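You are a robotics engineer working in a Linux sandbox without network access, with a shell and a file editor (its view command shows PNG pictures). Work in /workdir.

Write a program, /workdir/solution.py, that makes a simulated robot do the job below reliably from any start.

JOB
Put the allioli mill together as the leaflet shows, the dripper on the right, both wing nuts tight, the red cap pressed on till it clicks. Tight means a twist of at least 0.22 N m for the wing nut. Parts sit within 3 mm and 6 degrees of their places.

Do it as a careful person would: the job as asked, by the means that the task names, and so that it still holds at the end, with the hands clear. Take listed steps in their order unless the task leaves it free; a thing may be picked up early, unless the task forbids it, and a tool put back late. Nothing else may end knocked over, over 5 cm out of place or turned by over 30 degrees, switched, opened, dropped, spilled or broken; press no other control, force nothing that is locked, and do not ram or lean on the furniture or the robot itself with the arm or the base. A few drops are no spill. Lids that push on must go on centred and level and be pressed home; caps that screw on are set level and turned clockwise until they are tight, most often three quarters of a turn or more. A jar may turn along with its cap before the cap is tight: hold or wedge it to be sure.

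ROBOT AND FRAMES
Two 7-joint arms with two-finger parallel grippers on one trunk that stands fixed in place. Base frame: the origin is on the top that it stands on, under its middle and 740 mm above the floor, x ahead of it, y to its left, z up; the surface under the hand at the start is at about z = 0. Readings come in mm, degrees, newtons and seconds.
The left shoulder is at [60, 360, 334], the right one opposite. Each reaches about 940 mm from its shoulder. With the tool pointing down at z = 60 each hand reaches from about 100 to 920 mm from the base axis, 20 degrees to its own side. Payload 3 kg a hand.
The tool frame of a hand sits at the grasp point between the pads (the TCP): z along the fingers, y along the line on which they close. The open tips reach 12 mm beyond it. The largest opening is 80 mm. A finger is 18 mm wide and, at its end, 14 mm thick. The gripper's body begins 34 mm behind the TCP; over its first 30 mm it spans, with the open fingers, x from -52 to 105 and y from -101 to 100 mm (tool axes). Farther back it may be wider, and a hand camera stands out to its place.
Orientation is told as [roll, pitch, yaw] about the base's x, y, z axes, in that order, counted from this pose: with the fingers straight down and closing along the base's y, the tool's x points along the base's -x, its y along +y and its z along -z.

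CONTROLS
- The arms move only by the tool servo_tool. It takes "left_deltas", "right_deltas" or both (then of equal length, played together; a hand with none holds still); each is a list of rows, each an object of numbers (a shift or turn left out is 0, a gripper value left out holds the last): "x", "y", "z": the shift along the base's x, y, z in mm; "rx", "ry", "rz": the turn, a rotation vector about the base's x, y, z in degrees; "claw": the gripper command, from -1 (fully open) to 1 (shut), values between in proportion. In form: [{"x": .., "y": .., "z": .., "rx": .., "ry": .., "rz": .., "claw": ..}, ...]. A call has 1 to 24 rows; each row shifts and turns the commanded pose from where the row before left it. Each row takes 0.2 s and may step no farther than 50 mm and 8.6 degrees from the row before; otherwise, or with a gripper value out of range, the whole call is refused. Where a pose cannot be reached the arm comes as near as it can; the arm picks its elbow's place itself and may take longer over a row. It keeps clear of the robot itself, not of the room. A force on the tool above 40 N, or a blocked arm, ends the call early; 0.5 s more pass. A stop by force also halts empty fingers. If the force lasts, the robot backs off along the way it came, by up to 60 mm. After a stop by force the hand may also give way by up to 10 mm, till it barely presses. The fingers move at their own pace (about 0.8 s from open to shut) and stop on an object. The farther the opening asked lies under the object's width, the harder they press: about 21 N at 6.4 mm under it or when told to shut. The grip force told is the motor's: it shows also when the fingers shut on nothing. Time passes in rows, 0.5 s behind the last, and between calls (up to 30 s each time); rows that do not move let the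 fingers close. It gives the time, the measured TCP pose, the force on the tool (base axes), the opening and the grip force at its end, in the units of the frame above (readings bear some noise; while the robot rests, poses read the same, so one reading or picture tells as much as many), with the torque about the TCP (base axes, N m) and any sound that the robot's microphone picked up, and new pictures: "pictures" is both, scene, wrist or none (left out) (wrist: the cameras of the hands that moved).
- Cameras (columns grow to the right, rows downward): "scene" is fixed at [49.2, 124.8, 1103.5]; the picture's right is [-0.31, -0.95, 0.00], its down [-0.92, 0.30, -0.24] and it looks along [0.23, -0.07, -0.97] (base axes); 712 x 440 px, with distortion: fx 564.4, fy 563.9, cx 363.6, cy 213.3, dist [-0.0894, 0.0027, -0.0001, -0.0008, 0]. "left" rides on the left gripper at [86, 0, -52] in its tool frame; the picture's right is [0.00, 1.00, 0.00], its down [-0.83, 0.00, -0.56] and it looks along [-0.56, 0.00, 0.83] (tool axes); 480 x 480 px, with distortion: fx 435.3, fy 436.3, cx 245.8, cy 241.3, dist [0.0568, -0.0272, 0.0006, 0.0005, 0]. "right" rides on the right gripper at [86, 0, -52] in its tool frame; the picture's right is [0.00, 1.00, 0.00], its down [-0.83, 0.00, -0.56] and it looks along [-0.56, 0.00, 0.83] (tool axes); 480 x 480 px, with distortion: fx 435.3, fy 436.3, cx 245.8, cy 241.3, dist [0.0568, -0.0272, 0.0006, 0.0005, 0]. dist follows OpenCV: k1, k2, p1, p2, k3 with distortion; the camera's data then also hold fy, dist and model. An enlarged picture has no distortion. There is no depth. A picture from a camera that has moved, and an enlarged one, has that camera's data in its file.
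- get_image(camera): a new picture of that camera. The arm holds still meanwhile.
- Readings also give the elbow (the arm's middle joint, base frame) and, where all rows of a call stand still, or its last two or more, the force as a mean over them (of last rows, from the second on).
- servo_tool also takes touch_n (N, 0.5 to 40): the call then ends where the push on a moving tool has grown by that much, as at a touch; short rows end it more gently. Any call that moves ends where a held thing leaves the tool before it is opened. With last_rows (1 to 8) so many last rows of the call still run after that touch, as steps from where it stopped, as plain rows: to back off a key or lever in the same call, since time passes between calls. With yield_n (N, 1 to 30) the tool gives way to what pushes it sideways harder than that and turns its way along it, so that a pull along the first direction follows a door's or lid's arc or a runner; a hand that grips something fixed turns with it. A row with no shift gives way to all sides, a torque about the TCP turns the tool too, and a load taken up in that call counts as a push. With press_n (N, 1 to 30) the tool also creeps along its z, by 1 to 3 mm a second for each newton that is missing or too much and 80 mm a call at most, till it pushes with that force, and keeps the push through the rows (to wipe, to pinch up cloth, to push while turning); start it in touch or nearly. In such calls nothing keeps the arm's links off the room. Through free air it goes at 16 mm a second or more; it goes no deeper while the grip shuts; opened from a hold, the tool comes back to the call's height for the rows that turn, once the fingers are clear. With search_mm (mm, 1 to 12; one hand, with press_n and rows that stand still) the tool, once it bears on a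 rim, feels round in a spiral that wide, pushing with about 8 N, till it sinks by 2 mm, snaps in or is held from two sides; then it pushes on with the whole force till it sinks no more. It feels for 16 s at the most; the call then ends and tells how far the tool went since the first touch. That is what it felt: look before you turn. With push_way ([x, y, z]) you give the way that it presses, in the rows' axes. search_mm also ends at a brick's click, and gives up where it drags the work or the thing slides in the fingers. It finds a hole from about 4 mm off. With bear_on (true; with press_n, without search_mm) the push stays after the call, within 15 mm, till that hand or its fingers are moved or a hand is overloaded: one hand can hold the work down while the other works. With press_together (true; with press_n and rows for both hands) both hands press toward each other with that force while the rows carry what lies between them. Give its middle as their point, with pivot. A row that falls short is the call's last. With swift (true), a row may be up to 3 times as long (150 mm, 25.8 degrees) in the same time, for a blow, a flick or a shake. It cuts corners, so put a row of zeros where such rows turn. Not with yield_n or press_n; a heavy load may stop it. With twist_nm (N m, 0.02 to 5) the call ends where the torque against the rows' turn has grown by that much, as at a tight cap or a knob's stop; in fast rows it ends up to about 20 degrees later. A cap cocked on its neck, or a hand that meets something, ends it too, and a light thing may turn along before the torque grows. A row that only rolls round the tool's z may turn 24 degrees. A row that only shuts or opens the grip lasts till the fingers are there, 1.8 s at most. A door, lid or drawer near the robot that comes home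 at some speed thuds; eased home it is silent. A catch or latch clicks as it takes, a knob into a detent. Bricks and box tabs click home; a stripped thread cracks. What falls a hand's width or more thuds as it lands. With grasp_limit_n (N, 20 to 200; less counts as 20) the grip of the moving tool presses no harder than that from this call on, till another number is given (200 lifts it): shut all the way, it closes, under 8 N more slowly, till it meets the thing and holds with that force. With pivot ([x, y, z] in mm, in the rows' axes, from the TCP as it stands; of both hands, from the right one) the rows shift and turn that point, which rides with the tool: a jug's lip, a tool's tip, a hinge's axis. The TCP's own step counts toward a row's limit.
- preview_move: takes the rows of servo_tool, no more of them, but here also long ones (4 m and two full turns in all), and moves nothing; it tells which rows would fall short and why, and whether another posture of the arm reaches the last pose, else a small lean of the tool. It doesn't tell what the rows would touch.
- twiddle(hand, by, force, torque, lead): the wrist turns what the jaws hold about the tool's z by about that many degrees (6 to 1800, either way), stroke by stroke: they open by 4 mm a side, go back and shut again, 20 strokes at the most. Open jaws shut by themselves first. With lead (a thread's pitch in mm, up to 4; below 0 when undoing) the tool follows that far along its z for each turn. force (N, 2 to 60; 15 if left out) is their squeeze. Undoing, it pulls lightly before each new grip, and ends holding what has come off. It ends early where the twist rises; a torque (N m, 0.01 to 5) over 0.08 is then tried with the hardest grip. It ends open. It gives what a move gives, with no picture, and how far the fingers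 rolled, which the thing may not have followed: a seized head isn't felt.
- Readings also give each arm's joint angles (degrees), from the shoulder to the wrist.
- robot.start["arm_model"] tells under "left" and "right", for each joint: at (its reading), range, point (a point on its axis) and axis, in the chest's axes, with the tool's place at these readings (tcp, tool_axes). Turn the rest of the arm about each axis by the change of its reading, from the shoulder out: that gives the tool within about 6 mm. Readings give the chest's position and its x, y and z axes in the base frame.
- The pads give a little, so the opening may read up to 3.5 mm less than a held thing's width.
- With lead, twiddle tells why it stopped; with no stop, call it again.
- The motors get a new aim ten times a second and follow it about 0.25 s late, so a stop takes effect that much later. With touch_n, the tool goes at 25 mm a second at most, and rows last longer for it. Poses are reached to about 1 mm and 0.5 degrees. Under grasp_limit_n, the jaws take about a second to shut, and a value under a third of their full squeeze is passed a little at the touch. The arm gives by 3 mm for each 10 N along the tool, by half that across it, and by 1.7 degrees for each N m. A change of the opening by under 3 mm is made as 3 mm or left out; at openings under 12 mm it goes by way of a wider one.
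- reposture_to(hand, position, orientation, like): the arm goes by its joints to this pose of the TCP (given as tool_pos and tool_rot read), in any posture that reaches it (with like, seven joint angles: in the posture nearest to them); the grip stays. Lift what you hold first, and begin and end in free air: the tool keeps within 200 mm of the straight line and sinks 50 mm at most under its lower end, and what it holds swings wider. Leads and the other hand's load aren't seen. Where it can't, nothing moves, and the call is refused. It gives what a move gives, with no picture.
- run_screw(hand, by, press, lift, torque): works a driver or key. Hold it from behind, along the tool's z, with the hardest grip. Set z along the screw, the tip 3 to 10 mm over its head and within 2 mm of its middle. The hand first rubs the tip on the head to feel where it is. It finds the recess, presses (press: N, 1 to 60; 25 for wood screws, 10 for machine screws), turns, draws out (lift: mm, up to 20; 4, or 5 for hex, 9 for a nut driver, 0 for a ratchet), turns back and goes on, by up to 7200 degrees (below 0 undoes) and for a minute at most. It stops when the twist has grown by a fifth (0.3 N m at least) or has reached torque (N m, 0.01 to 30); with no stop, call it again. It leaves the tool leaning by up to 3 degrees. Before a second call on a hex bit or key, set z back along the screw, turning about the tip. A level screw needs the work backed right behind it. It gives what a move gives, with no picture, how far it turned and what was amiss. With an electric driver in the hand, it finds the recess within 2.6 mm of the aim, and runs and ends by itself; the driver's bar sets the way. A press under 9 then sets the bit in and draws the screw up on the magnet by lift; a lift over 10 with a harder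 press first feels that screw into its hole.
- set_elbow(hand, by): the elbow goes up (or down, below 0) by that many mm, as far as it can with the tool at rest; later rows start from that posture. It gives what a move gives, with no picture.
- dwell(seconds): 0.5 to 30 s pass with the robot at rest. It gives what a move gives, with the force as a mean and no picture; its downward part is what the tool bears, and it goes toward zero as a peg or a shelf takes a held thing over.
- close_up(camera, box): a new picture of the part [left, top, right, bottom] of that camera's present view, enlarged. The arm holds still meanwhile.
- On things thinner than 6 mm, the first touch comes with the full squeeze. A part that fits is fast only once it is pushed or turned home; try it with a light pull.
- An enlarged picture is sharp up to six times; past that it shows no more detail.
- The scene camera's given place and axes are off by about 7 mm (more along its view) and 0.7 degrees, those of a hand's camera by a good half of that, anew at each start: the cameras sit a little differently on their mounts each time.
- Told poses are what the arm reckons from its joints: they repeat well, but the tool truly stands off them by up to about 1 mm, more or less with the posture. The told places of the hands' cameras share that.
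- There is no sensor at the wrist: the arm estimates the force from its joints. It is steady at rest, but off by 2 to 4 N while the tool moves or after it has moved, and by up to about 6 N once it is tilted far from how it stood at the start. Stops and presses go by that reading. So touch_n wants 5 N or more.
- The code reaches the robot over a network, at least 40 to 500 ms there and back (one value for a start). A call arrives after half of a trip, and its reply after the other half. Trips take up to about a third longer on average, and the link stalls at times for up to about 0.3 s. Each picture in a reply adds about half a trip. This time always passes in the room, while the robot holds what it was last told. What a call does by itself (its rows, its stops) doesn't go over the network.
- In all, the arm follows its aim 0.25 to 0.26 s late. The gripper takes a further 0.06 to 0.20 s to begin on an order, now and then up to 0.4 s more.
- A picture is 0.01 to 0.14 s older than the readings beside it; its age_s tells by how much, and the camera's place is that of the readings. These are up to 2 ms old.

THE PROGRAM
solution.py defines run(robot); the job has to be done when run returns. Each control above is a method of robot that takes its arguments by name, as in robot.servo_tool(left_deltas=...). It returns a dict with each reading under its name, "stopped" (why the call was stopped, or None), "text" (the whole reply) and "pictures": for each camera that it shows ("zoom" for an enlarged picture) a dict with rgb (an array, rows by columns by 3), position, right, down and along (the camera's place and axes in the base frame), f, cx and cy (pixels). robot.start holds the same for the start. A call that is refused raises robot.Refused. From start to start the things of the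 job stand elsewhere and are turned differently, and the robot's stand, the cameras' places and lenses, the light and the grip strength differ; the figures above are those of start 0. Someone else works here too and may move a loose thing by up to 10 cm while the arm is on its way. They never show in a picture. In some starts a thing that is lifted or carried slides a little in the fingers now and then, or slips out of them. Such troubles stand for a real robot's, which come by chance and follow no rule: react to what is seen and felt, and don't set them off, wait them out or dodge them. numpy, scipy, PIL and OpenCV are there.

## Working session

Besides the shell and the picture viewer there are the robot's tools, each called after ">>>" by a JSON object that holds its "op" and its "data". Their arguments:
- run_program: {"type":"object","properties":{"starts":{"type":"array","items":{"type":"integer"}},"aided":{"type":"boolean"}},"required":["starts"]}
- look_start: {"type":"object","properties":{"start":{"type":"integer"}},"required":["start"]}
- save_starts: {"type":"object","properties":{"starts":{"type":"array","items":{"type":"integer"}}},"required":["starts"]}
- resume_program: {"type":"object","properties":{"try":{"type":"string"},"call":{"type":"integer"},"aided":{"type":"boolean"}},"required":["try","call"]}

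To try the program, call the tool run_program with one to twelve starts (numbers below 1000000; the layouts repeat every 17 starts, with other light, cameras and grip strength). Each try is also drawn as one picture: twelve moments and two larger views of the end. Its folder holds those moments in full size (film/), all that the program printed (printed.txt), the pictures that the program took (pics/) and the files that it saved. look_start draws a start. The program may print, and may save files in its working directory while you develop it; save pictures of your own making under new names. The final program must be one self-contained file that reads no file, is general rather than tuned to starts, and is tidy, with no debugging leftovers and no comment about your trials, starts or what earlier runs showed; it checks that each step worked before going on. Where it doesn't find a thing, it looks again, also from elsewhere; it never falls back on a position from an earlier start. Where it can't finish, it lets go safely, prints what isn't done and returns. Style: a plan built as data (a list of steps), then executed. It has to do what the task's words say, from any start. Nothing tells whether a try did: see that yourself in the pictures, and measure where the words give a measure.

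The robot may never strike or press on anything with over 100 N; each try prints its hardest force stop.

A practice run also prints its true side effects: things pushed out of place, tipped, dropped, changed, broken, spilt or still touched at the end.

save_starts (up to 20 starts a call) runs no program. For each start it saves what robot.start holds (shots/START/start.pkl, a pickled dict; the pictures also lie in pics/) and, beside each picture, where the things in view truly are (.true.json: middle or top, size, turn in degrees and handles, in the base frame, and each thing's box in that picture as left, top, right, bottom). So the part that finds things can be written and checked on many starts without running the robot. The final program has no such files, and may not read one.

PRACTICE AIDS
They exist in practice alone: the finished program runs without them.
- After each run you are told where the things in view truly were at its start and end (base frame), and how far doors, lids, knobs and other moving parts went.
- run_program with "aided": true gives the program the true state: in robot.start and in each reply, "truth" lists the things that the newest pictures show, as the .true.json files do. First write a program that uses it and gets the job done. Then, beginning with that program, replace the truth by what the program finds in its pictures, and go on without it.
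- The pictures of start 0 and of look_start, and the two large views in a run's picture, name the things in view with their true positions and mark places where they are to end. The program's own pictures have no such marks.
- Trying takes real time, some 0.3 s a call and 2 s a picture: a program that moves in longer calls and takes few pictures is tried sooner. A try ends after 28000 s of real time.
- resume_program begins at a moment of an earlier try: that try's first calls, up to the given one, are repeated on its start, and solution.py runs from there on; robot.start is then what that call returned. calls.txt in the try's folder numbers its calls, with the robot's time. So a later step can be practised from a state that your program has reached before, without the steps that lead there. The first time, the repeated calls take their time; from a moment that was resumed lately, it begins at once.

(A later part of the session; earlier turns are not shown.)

>>> {"op": "run_program", "data": {"starts": [345,346,347,348,349,350,351,352,353,354,355,356]}}

```text
start 345: the program ran to its end; ended at 757 s after 441 calls; force stops 0; side effects: none; picture: runs/080_start345/film.png
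truly, at the start (base frame, mm): small yellow mortar middle [222.0, 189.0, 31.0], turned -60.0 degrees; splash ring middle [251.0, 387.0, 13.0], turned -127.0 degrees; mill bridge middle [457.0, 295.0, 21.0], turned -98.0 degrees; amber oil dripper middle [454.0, -99.0, 47.0], turned -85.0 degrees; dripper lid middle [301.0, -288.0, 12.0], turned -81.0 degrees; beater middle [462.0, -183.0, 97.0], turned -85.0 degrees; green crank middle [371.0, -369.0, 20.0], turned -107.0 degrees; wing nut middle [191.0, -103.0, 11.0], turned -137.0 degrees; wing nut middle [363.0, -208.0, 11.0], turned -50.0 degrees; red hub cap middle [292.0, -233.0, 9.0], turned -64.0 degrees; allioli mill leaflet middle [619.0, 2.0, 133.0], turned -91.0 degrees; bridge rest middle [457.0, 295.0, 7.0], turned -98.0 degrees; beater holder middle [458.0, -143.0, 49.0], turned -85.0 degrees
truly, at the end (base frame, mm): small yellow mortar middle [300.0, 0.0, 49.0], turned -45.0 degrees; splash ring middle [300.0, -1.0, 86.0], turned 172.0 degrees; mill bridge middle [300.0, 0.0, 113.0], turned -90.0 degrees; amber oil dripper middle [301.0, -36.0, 129.0], turned -48.0 degrees; dripper lid middle [301.0, -35.0, 164.0], turned -32.0 degrees; beater middle [300.0, -1.0, 119.0], turned -89.0 degrees; green crank middle [300.0, 23.0, 200.0], turned -90.0 degrees; wing nut middle [300.0, -85.0, 131.0], turned 138.0 degrees; wing nut middle [300.0, 85.0, 131.0], turned -1.0 degrees; red hub cap middle [300.0, -1.0, 200.0], turned -94.0 degrees
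The mill is put together.

start 346: the program ran to its end; ended at 1077 s after 593 calls; force stops 0; side effects: none; picture: runs/080_start346/film.png
truly, at the start (base frame, mm): small yellow mortar middle [298.0, 211.0, 31.0], turned -81.0 degrees; splash ring middle [326.0, 369.0, 13.0], turned -85.0 degrees; mill bridge middle [464.0, 301.0, 21.0], turned -81.0 degrees; amber oil dripper middle [421.0, -166.0, 47.0], turned -98.0 degrees; dripper lid middle [328.0, -272.0, 12.0], turned -105.0 degrees; beater middle [409.0, -250.0, 97.0], turned -98.0 degrees; green crank middle [323.0, -365.0, 20.0], turned -96.0 degrees; wing nut middle [188.0, -139.0, 11.0], turned -131.0 degrees; wing nut middle [298.0, -178.0, 11.0], turned -91.0 degrees; red hub cap middle [139.0, -268.0, 9.0], turned -93.0 degrees; beater holder middle [415.0, -210.0, 49.0], turned -98.0 degrees; allioli mill leaflet middle [593.0, -42.0, 133.0], turned -86.0 degrees; bridge rest middle [464.0, 301.0, 7.0], turned -81.0 degrees
truly, at the end (base frame, mm): small yellow mortar middle [300.0, 0.0, 49.0], turned -93.0 degrees; splash ring middle [300.0, 0.0, 86.0], turned -145.0 degrees; mill bridge middle [300.0, 0.0, 113.0], turned -90.0 degrees; amber oil dripper middle [301.0, -36.0, 129.0], turned -99.0 degrees; dripper lid middle [301.0, -36.0, 164.0], turned -135.0 degrees; beater middle [301.0, 0.0, 119.0], turned -90.0 degrees; green crank middle [301.0, 24.0, 200.0], turned -90.0 degrees; wing nut middle [300.0, 85.0, 131.0], turned -26.0 degrees; wing nut middle [300.0, -85.0, 131.0], turned -47.0 degrees; red hub cap middle [301.0, 0.0, 200.0], turned -71.0 degrees
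mortar: the mortar is not where it was
left wing nut: the wing nut is not where it was
crank: the right hand was stopped: stopped in row 17 (right hand): the held thing left the tool; the commanded pose is now the measured one
The mill is put together.

start 347: the program ran to its end; ended at 752 s after 440 calls; force stops 0; side effects: none; picture: runs/080_start347/film.png
truly, at the start (base frame, mm): small yellow mortar middle [241.0, 198.0, 31.0], turned -106.0 degrees; splash ring middle [312.0, 388.0, 13.0], turned -112.0 degrees; mill bridge middle [434.0, 250.0, 21.0], turned -89.0 degrees; amber oil dripper middle [453.0, -183.0, 47.0], turned -101.0 degrees; dripper lid middle [328.0, -157.0, 12.0], turned -73.0 degrees; beater middle [438.0, -266.0, 97.0], turned -101.0 degrees; green crank middle [391.0, -395.0, 20.0], turned -93.0 degrees; wing nut middle [145.0, -67.0, 11.0], turned -100.0 degrees; wing nut middle [357.0, -220.0, 11.0], turned -81.0 degrees; red hub cap middle [362.0, -271.0, 9.0], turned -127.0 degrees; allioli mill leaflet middle [613.0, -35.0, 133.0], turned -90.0 degrees; beater holder middle [445.0, -227.0, 49.0], turned -101.0 degrees; bridge rest middle [434.0, 250.0, 7.0], turned -89.0 degrees
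truly, at the end (base frame, mm): small yellow mortar middle [300.0, 0.0, 49.0], turned -123.0 degrees; splash ring middle [300.0, 0.0, 86.0], turned -63.0 degrees; mill bridge middle [300.0, 1.0, 113.0], turned -90.0 degrees; amber oil dripper middle [300.0, -34.0, 129.0], turned -55.0 degrees; dripper lid middle [301.0, -34.0, 164.0], turned -118.0 degrees; beater middle [300.0, 0.0, 119.0], turned -92.0 degrees; green crank middle [301.0, 25.0, 200.0], turned -92.0 degrees; wing nut middle [300.0, -85.0, 131.0], turned 46.0 degrees; wing nut middle [300.0, 85.0, 131.0], turned -132.0 degrees; red hub cap middle [300.0, 0.0, 200.0], turned 97.0 degrees
splash ring: the splash ring does not sit properly
The mill is put together.

start 348: the program ran to its end; ended at 809 s after 513 calls; force stops 0; side effects: none; picture: runs/080_start348/film.png
truly, at the start (base frame, mm): small yellow mortar middle [320.0, 205.0, 31.0], turned -103.0 degrees; splash ring middle [245.0, 347.0, 13.0], turned -91.0 degrees; mill bridge middle [435.0, 234.0, 21.0], turned -91.0 degrees; amber oil dripper middle [417.0, -241.0, 47.0], turned -95.0 degrees; dripper lid middle [330.0, -176.0, 12.0], turned -108.0 degrees; beater middle [410.0, -325.0, 97.0], turned -95.0 degrees; green crank middle [280.0, -377.0, 20.0], turned -99.0 degrees; wing nut middle [255.0, -190.0, 11.0], turned -77.0 degrees; wing nut middle [421.0, -157.0, 11.0], turned -54.0 degrees; red hub cap middle [284.0, -267.0, 9.0], turned -109.0 degrees; allioli mill leaflet middle [612.0, 41.0, 133.0], turned -94.0 degrees; bridge rest middle [435.0, 234.0, 7.0], turned -91.0 degrees; beater holder middle [413.0, -285.0, 49.0], turned -95.0 degrees
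truly, at the end (base frame, mm): small yellow mortar middle [300.0, 0.0, 49.0], turned -148.0 degrees; splash ring middle [300.0, 0.0, 86.0], turned -136.0 degrees; mill bridge middle [300.0, 0.0, 113.0], turned -90.0 degrees; amber oil dripper middle [300.0, -36.0, 129.0], turned -65.0 degrees; dripper lid middle [300.0, -36.0, 164.0], turned -94.0 degrees; beater middle [300.0, 0.0, 119.0], turned -92.0 degrees; green crank middle [301.0, 24.0, 200.0], turned -91.0 degrees; wing nut middle [300.0, -85.0, 131.0], turned -43.0 degrees; wing nut middle [300.0, 85.0, 131.0], turned 137.0 degrees; red hub cap middle [300.0, 0.0, 200.0], turned -125.0 degrees
The mill is put together.

start 349: the program ran to its end; ended at 840 s after 520 calls; force stops 0; side effects: none; picture: runs/080_start349/film.png
truly, at the start (base frame, mm): small yellow mortar middle [312.0, 212.0, 31.0], turned -85.0 degrees; splash ring middle [353.0, 362.0, 13.0], turned -112.0 degrees; mill bridge middle [515.0, 276.0, 21.0], turned -57.0 degrees; amber oil dripper middle [402.0, -226.0, 47.0], turned -88.0 degrees; dripper lid middle [314.0, -263.0, 12.0], turned -92.0 degrees; beater middle [405.0, -311.0, 97.0], turned -88.0 degrees; green crank middle [315.0, -346.0, 20.0], turned -138.0 degrees; red hub cap middle [242.0, -339.0, 9.0], turned -80.0 degrees; beater holder middle [404.0, -271.0, 49.0], turned -88.0 degrees; allioli mill leaflet middle [585.0, -91.0, 133.0], turned -82.0 degrees; bridge rest middle [515.0, 276.0, 7.0], turned -57.0 degrees
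truly, at the end (base frame, mm): small yellow mortar middle [300.0, 0.0, 49.0], turned -102.0 degrees; splash ring middle [300.0, 0.0, 86.0], turned -144.0 degrees; mill bridge middle [300.0, 0.0, 113.0], turned -90.0 degrees; amber oil dripper middle [301.0, -35.0, 129.0], turned -58.0 degrees; dripper lid middle [301.0, -35.0, 164.0], turned -95.0 degrees; beater middle [301.0, 0.0, 119.0], turned -91.0 degrees; green crank middle [301.0, 24.0, 200.0], turned -91.0 degrees; wing nut middle [300.0, -85.0, 131.0], turned 167.0 degrees; wing nut middle [300.0, 85.0, 131.0], turned -58.0 degrees; red hub cap middle [301.0, 0.0, 200.0], turned -171.0 degrees
splash ring: the left hand was stopped: stopped in row 4 (left hand): the held thing left the tool; the commanded pose is now the measured one
The mill is put together.

start 350: the program ran to its end; ended at 829 s after 473 calls; force stops 0; side effects: none; picture: runs/080_start350/film.png
truly, at the start (base frame, mm): small yellow mortar middle [241.0, 202.0, 31.0], turned -93.0 degrees; splash ring middle [381.0, 306.0, 13.0], turned -86.0 degrees; mill bridge middle [502.0, 280.0, 21.0], turned -81.0 degrees; amber oil dripper middle [411.0, -278.0, 47.0], turned -95.0 degrees; dripper lid middle [211.0, -174.0, 12.0], turned -89.0 degrees; beater middle [403.0, -363.0, 97.0], turned -95.0 degrees; green crank middle [195.0, -255.0, 20.0], turned -125.0 degrees; wing nut middle [139.0, -119.0, 11.0], turned -116.0 degrees; wing nut middle [287.0, -205.0, 11.0], turned -95.0 degrees; red hub cap middle [339.0, -193.0, 9.0], turned -127.0 degrees; allioli mill leaflet middle [590.0, -54.0, 133.0], turned -88.0 degrees; bridge rest middle [502.0, 280.0, 7.0], turned -81.0 degrees; beater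 holder middle [407.0, -323.0, 49.0], turned -95.0 degrees
truly, at the end (base frame, mm): small yellow mortar middle [300.0, 0.0, 49.0], turned -108.0 degrees; splash ring middle [300.0, 0.0, 86.0], turned -131.0 degrees; mill bridge middle [301.0, 1.0, 113.0], turned -90.0 degrees; amber oil dripper middle [301.0, -35.0, 129.0], turned -66.0 degrees; dripper lid middle [302.0, -34.0, 164.0], turned -104.0 degrees; beater middle [301.0, 1.0, 119.0], turned -90.0 degrees; green crank middle [301.0, 25.0, 200.0], turned -90.0 degrees; wing nut middle [300.0, -85.0, 131.0], turned 125.0 degrees; wing nut middle [300.0, 85.0, 131.0], turned -70.0 degrees; red hub cap middle [301.0, 1.0, 200.0], turned -112.0 degrees
The mill is put together.

start 351: the program ran to its end; ended at 746 s after 438 calls; force stops 0; side effects: none; picture: runs/080_start351/film.png
truly, at the start (base frame, mm): small yellow mortar middle [298.0, 315.0, 31.0], turned -102.0 degrees; splash ring middle [211.0, 457.0, 13.0], turned -76.0 degrees; mill bridge middle [423.0, 352.0, 21.0], turned -84.0 degrees; amber oil dripper middle [411.0, -117.0, 47.0], turned -61.0 degrees; dripper lid middle [324.0, -187.0, 12.0], turned -104.0 degrees; beater middle [453.0, -192.0, 97.0], turned -61.0 degrees; green crank middle [185.0, -200.0, 20.0], turned -98.0 degrees; wing nut middle [140.0, 35.0, 11.0], turned -122.0 degrees; wing nut middle [254.0, -82.0, 11.0], turned -70.0 degrees; red hub cap middle [265.0, -167.0, 9.0], turned -121.0 degrees; bridge rest middle [423.0, 352.0, 7.0], turned -84.0 degrees; allioli mill leaflet middle [599.0, 171.0, 133.0], turned -84.0 degrees; beater holder middle [433.0, -157.0, 49.0], turned -61.0 degrees
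truly, at the end (base frame, mm): small yellow mortar middle [300.0, 100.0, 49.0], turned -147.0 degrees; splash ring middle [300.0, 100.0, 86.0], turned -168.0 degrees; mill bridge middle [300.0, 100.0, 113.0], turned -90.0 degrees; amber oil dripper middle [301.0, 64.0, 129.0], turned -61.0 degrees; dripper lid middle [301.0, 65.0, 164.0], turned -60.0 degrees; beater middle [301.0, 100.0, 119.0], turned -91.0 degrees; green crank middle [301.0, 124.0, 200.0], turned -91.0 degrees; wing nut middle [300.0, 15.0, 131.0], turned 94.0 degrees; wing nut middle [300.0, 185.0, 131.0], turned 151.0 degrees; red hub cap middle [301.0, 100.0, 200.0], turned -91.0 degrees
The mill is put together.

start 352: the program ran to its end; ended at 913 s after 500 calls; force stops 0; side effects: none; picture: runs/080_start352/film.png
truly, at the start (base frame, mm): small yellow mortar middle [302.0, 191.0, 31.0], turned -81.0 degrees; splash ring middle [265.0, 369.0, 13.0], turned -84.0 degrees; mill bridge middle [427.0, 306.0, 21.0], turned -97.0 degrees; amber oil dripper middle [422.0, -126.0, 47.0], turned -108.0 degrees; dripper lid middle [303.0, -293.0, 12.0], turned -111.0 degrees; beater middle [395.0, -207.0, 97.0], turned -108.0 degrees; green crank middle [420.0, -392.0, 20.0], turned -130.0 degrees; wing nut middle [249.0, -205.0, 11.0], turned -107.0 degrees; wing nut middle [291.0, -174.0, 11.0], turned -86.0 degrees; red hub cap middle [144.0, -192.0, 9.0], turned -56.0 degrees; allioli mill leaflet middle [607.0, 83.0, 133.0], turned -91.0 degrees; beater holder middle [407.0, -169.0, 49.0], turned -108.0 degrees; bridge rest middle [427.0, 306.0, 7.0], turned -97.0 degrees
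truly, at the end (base frame, mm): small yellow mortar middle [300.0, 0.0, 49.0], turned -96.0 degrees; splash ring middle [301.0, -1.0, 86.0], turned -159.0 degrees; mill bridge middle [300.0, 0.0, 113.0], turned -90.0 degrees; amber oil dripper middle [301.0, -35.0, 129.0], turned -123.0 degrees; dripper lid middle [301.0, -35.0, 164.0], turned -142.0 degrees; beater middle [300.0, -1.0, 119.0], turned -89.0 degrees; green crank middle [299.0, 23.0, 200.0], turned -89.0 degrees; wing nut middle [300.0, 85.0, 131.0], turned 175.0 degrees; wing nut middle [300.0, -85.0, 131.0], turned 163.0 degrees; red hub cap middle [300.0, -1.0, 200.0], turned -10.0 degrees
left wing nut: the wing nut is not where it was
The mill is put together.

start 353: the program ran to its end; ended at 841 s after 499 calls; force stops 0; side effects: none; picture: runs/080_start353/film.png
truly, at the start (base frame, mm): small yellow mortar middle [325.0, 192.0, 31.0], turned -84.0 degrees; splash ring middle [268.0, 387.0, 13.0], turned -85.0 degrees; mill bridge middle [484.0, 281.0, 21.0], turned -86.0 degrees; amber oil dripper middle [419.0, -185.0, 47.0], turned -93.0 degrees; dripper lid middle [285.0, -211.0, 12.0], turned -74.0 degrees; beater middle [415.0, -270.0, 97.0], turned -93.0 degrees; green crank middle [197.0, -285.0, 20.0], turned -111.0 degrees; wing nut middle [149.0, -50.0, 11.0], turned -125.0 degrees; wing nut middle [432.0, -108.0, 11.0], turned -51.0 degrees; red hub cap middle [364.0, -357.0, 9.0], turned -99.0 degrees; bridge rest middle [484.0, 281.0, 7.0], turned -86.0 degrees; allioli mill leaflet middle [573.0, -47.0, 133.0], turned -90.0 degrees; beater holder middle [417.0, -230.0, 49.0], turned -93.0 degrees
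truly, at the end (base frame, mm): small yellow mortar middle [300.0, 0.0, 49.0], turned -144.0 degrees; splash ring middle [300.0, 1.0, 86.0], turned -159.0 degrees; mill bridge middle [300.0, 0.0, 113.0], turned -90.0 degrees; amber oil dripper middle [301.0, -36.0, 129.0], turned -47.0 degrees; dripper lid middle [301.0, -35.0, 164.0], turned -59.0 degrees; beater middle [301.0, 0.0, 119.0], turned -90.0 degrees; green crank middle [301.0, 24.0, 200.0], turned -90.0 degrees; wing nut middle [300.0, 85.0, 131.0], turned 49.0 degrees; wing nut middle [300.0, -85.0, 131.0], turned 162.0 degrees; red hub cap middle [301.0, 0.0, 200.0], turned -57.0 degrees
mortar: the left hand was stopped: stopped in row 6 (left hand): the held thing left the tool; the commanded pose is now the measured one
crank: the right hand was stopped: stopped in row 4 (right hand): the held thing left the tool; the commanded pose is now the measured one
The mill is put together.

start 354: the program ran to its end; ended at 765 s after 457 calls; force stops 0; side effects: none; picture: runs/080_start354/film.png
truly, at the start (base frame, mm): small yellow mortar middle [239.0, 215.0, 31.0], turned -60.0 degrees; splash ring middle [270.0, 377.0, 13.0], turned -113.0 degrees; mill bridge middle [430.0, 276.0, 21.0], turned -98.0 degrees; amber oil dripper middle [499.0, -231.0, 47.0], turned -91.0 degrees; dripper lid middle [325.0, -261.0, 12.0], turned -121.0 degrees; beater middle [498.0, -316.0, 97.0], turned -91.0 degrees; green crank middle [267.0, -397.0, 20.0], turned -118.0 degrees; wing nut middle [228.0, -162.0, 11.0], turned -107.0 degrees; wing nut middle [427.0, -159.0, 11.0], turned -48.0 degrees; red hub cap middle [382.0, -216.0, 9.0], turned -102.0 degrees; allioli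 mill leaflet middle [588.0, 59.0, 133.0], turned -89.0 degrees; beater holder middle [498.0, -276.0, 49.0], turned -91.0 degrees; bridge rest middle [430.0, 276.0, 7.0], turned -98.0 degrees
truly, at the end (base frame, mm): small yellow mortar middle [300.0, 0.0, 49.0], turned 46.0 degrees; splash ring middle [300.0, 0.0, 86.0], turned 173.0 degrees; mill bridge middle [301.0, 0.0, 113.0], turned -90.0 degrees; amber oil dripper middle [301.0, -35.0, 129.0], turned -61.0 degrees; dripper lid middle [301.0, -35.0, 164.0], turned -76.0 degrees; beater middle [301.0, 0.0, 119.0], turned -90.0 degrees; green crank middle [301.0, 25.0, 200.0], turned -91.0 degrees; wing nut middle [300.0, -85.0, 131.0], turned 108.0 degrees; wing nut middle [300.0, 85.0, 131.0], turned -73.0 degrees; red hub cap middle [301.0, 0.0, 200.0], turned -58.0 degrees
The mill is put together.

start 355: the program ran to its end; ended at 854 s after 478 calls; force stops 0; side effects: none; picture: runs/080_start355/film.png
truly, at the start (base frame, mm): small yellow mortar middle [310.0, 228.0, 31.0], turned -79.0 degrees; splash ring middle [329.0, 385.0, 13.0], turned -78.0 degrees; mill bridge middle [532.0, 235.0, 21.0], turned -101.0 degrees; amber oil dripper middle [418.0, -242.0, 47.0], turned -98.0 degrees; dripper lid middle [255.0, -192.0, 12.0], turned -56.0 degrees; beater middle [406.0, -326.0, 97.0], turned -98.0 degrees; green crank middle [221.0, -398.0, 20.0], turned -89.0 degrees; wing nut middle [132.0, -134.0, 11.0], turned -119.0 degrees; wing nut middle [418.0, -65.0, 11.0], turned -100.0 degrees; red hub cap middle [336.0, -242.0, 9.0], turned -79.0 degrees; allioli mill leaflet middle [605.0, -108.0, 133.0], turned -95.0 degrees; beater holder middle [412.0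, -286.0, 49.0], turned -98.0 degrees; bridge rest middle [532.0, 235.0, 7.0], turned -101.0 degrees
truly, at the end (base frame, mm): small yellow mortar middle [300.0, 0.0, 49.0], turned -110.0 degrees; splash ring middle [300.0, -1.0, 86.0], turned -139.0 degrees; mill bridge middle [301.0, -1.0, 113.0], turned -90.0 degrees; amber oil dripper middle [301.0, -37.0, 129.0], turned -68.0 degrees; dripper lid middle [301.0, -36.0, 164.0], turned -149.0 degrees; beater middle [301.0, -1.0, 119.0], turned -90.0 degrees; green crank middle [301.0, 24.0, 200.0], turned -90.0 degrees; wing nut middle [300.0, -85.0, 131.0], turned -10.0 degrees; wing nut middle [300.0, 85.0, 131.0], turned 46.0 degrees; red hub cap middle [301.0, -1.0, 200.0], turned 146.0 degrees
The mill is put together.

start 356: the program ran to its end; ended at 699 s after 439 calls; force stops 0; side effects: none; picture: runs/080_start356/film.png
truly, at the start (base frame, mm): small yellow mortar middle [203.0, 169.0, 31.0], turned -79.0 degrees; splash ring middle [292.0, 330.0, 13.0], turned -74.0 degrees; mill bridge middle [441.0, 206.0, 21.0], turned -96.0 degrees; amber oil dripper middle [462.0, -164.0, 47.0], turned -113.0 degrees; dripper lid middle [335.0, -295.0, 12.0], turned -58.0 degrees; beater middle [429.0, -243.0, 97.0], turned -113.0 degrees; green crank middle [414.0, -384.0, 20.0], turned -91.0 degrees; wing nut middle [236.0, -179.0, 11.0], turned -67.0 degrees; wing nut middle [338.0, -175.0, 11.0], turned -60.0 degrees; red hub cap middle [285.0, -202.0, 9.0], turned -68.0 degrees; allioli mill leaflet middle [626.0, 51.0, 133.0], turned -89.0 degrees; bridge rest middle [441.0, 206.0, 7.0], turned -96.0 degrees; beater holder middle [444.0, -206.0, 49.0], turned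 -113.0 degrees
truly, at the end (base frame, mm): small yellow mortar middle [300.0, 1.0, 49.0], turned -152.0 degrees; splash ring middle [300.0, 0.0, 86.0], turned -120.0 degrees; mill bridge middle [300.0, 0.0, 113.0], turned -90.0 degrees; amber oil dripper middle [301.0, -35.0, 129.0], turned -106.0 degrees; dripper lid middle [301.0, -35.0, 164.0], turned 47.0 degrees; beater middle [300.0, 0.0, 119.0], turned -90.0 degrees; green crank middle [301.0, 23.0, 200.0], turned -90.0 degrees; wing nut middle [300.0, -85.0, 131.0], turned -37.0 degrees; wing nut middle [300.0, 85.0, 131.0], turned -71.0 degrees; red hub cap middle [300.0, 0.0, 200.0], turned -77.0 degrees
The mill is put together.
```

```bash
cd /workdir && md5sum solution.py /tmp/final_080.py && wc -l solution.py && python3 -m py_compile solution.py && ls runs | tail -14 && grep -nE "open\(|truth|pickle|np\.load|imread|imwrite" solution.py | head
```

```text
e3b90a7ae3d521eff36d79919c3e8216  solution.py
e3b90a7ae3d521eff36d79919c3e8216  /tmp/final_080.py
1907 solution.py
079_start343
079_start344
080_start345
080_start346
080_start347
080_start348
080_start349
080_start350
080_start351
080_start352
080_start353
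080_start354
080_start355
080_start356
1151:    def is_open(self, hand, start, goal, room=PASSING_ROOM):
1165:            if self.is_open(hand, *tops, room):
1171:        if hand.load and hand.grasp.lean and self.is_open(hand, hand.aim, back, 0.5):
```

View /workdir/runs/080_start353/film.png

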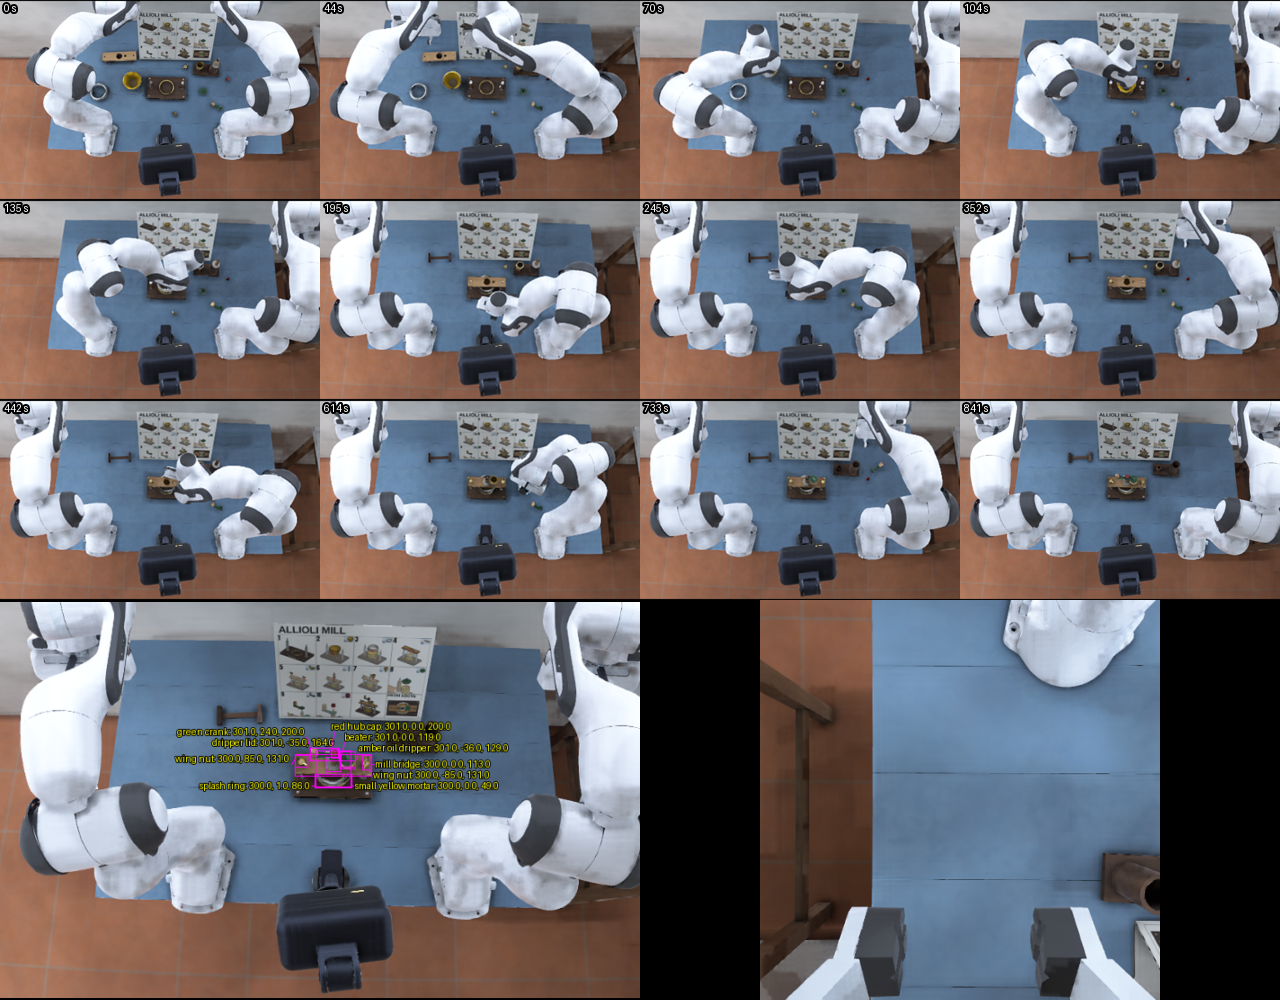

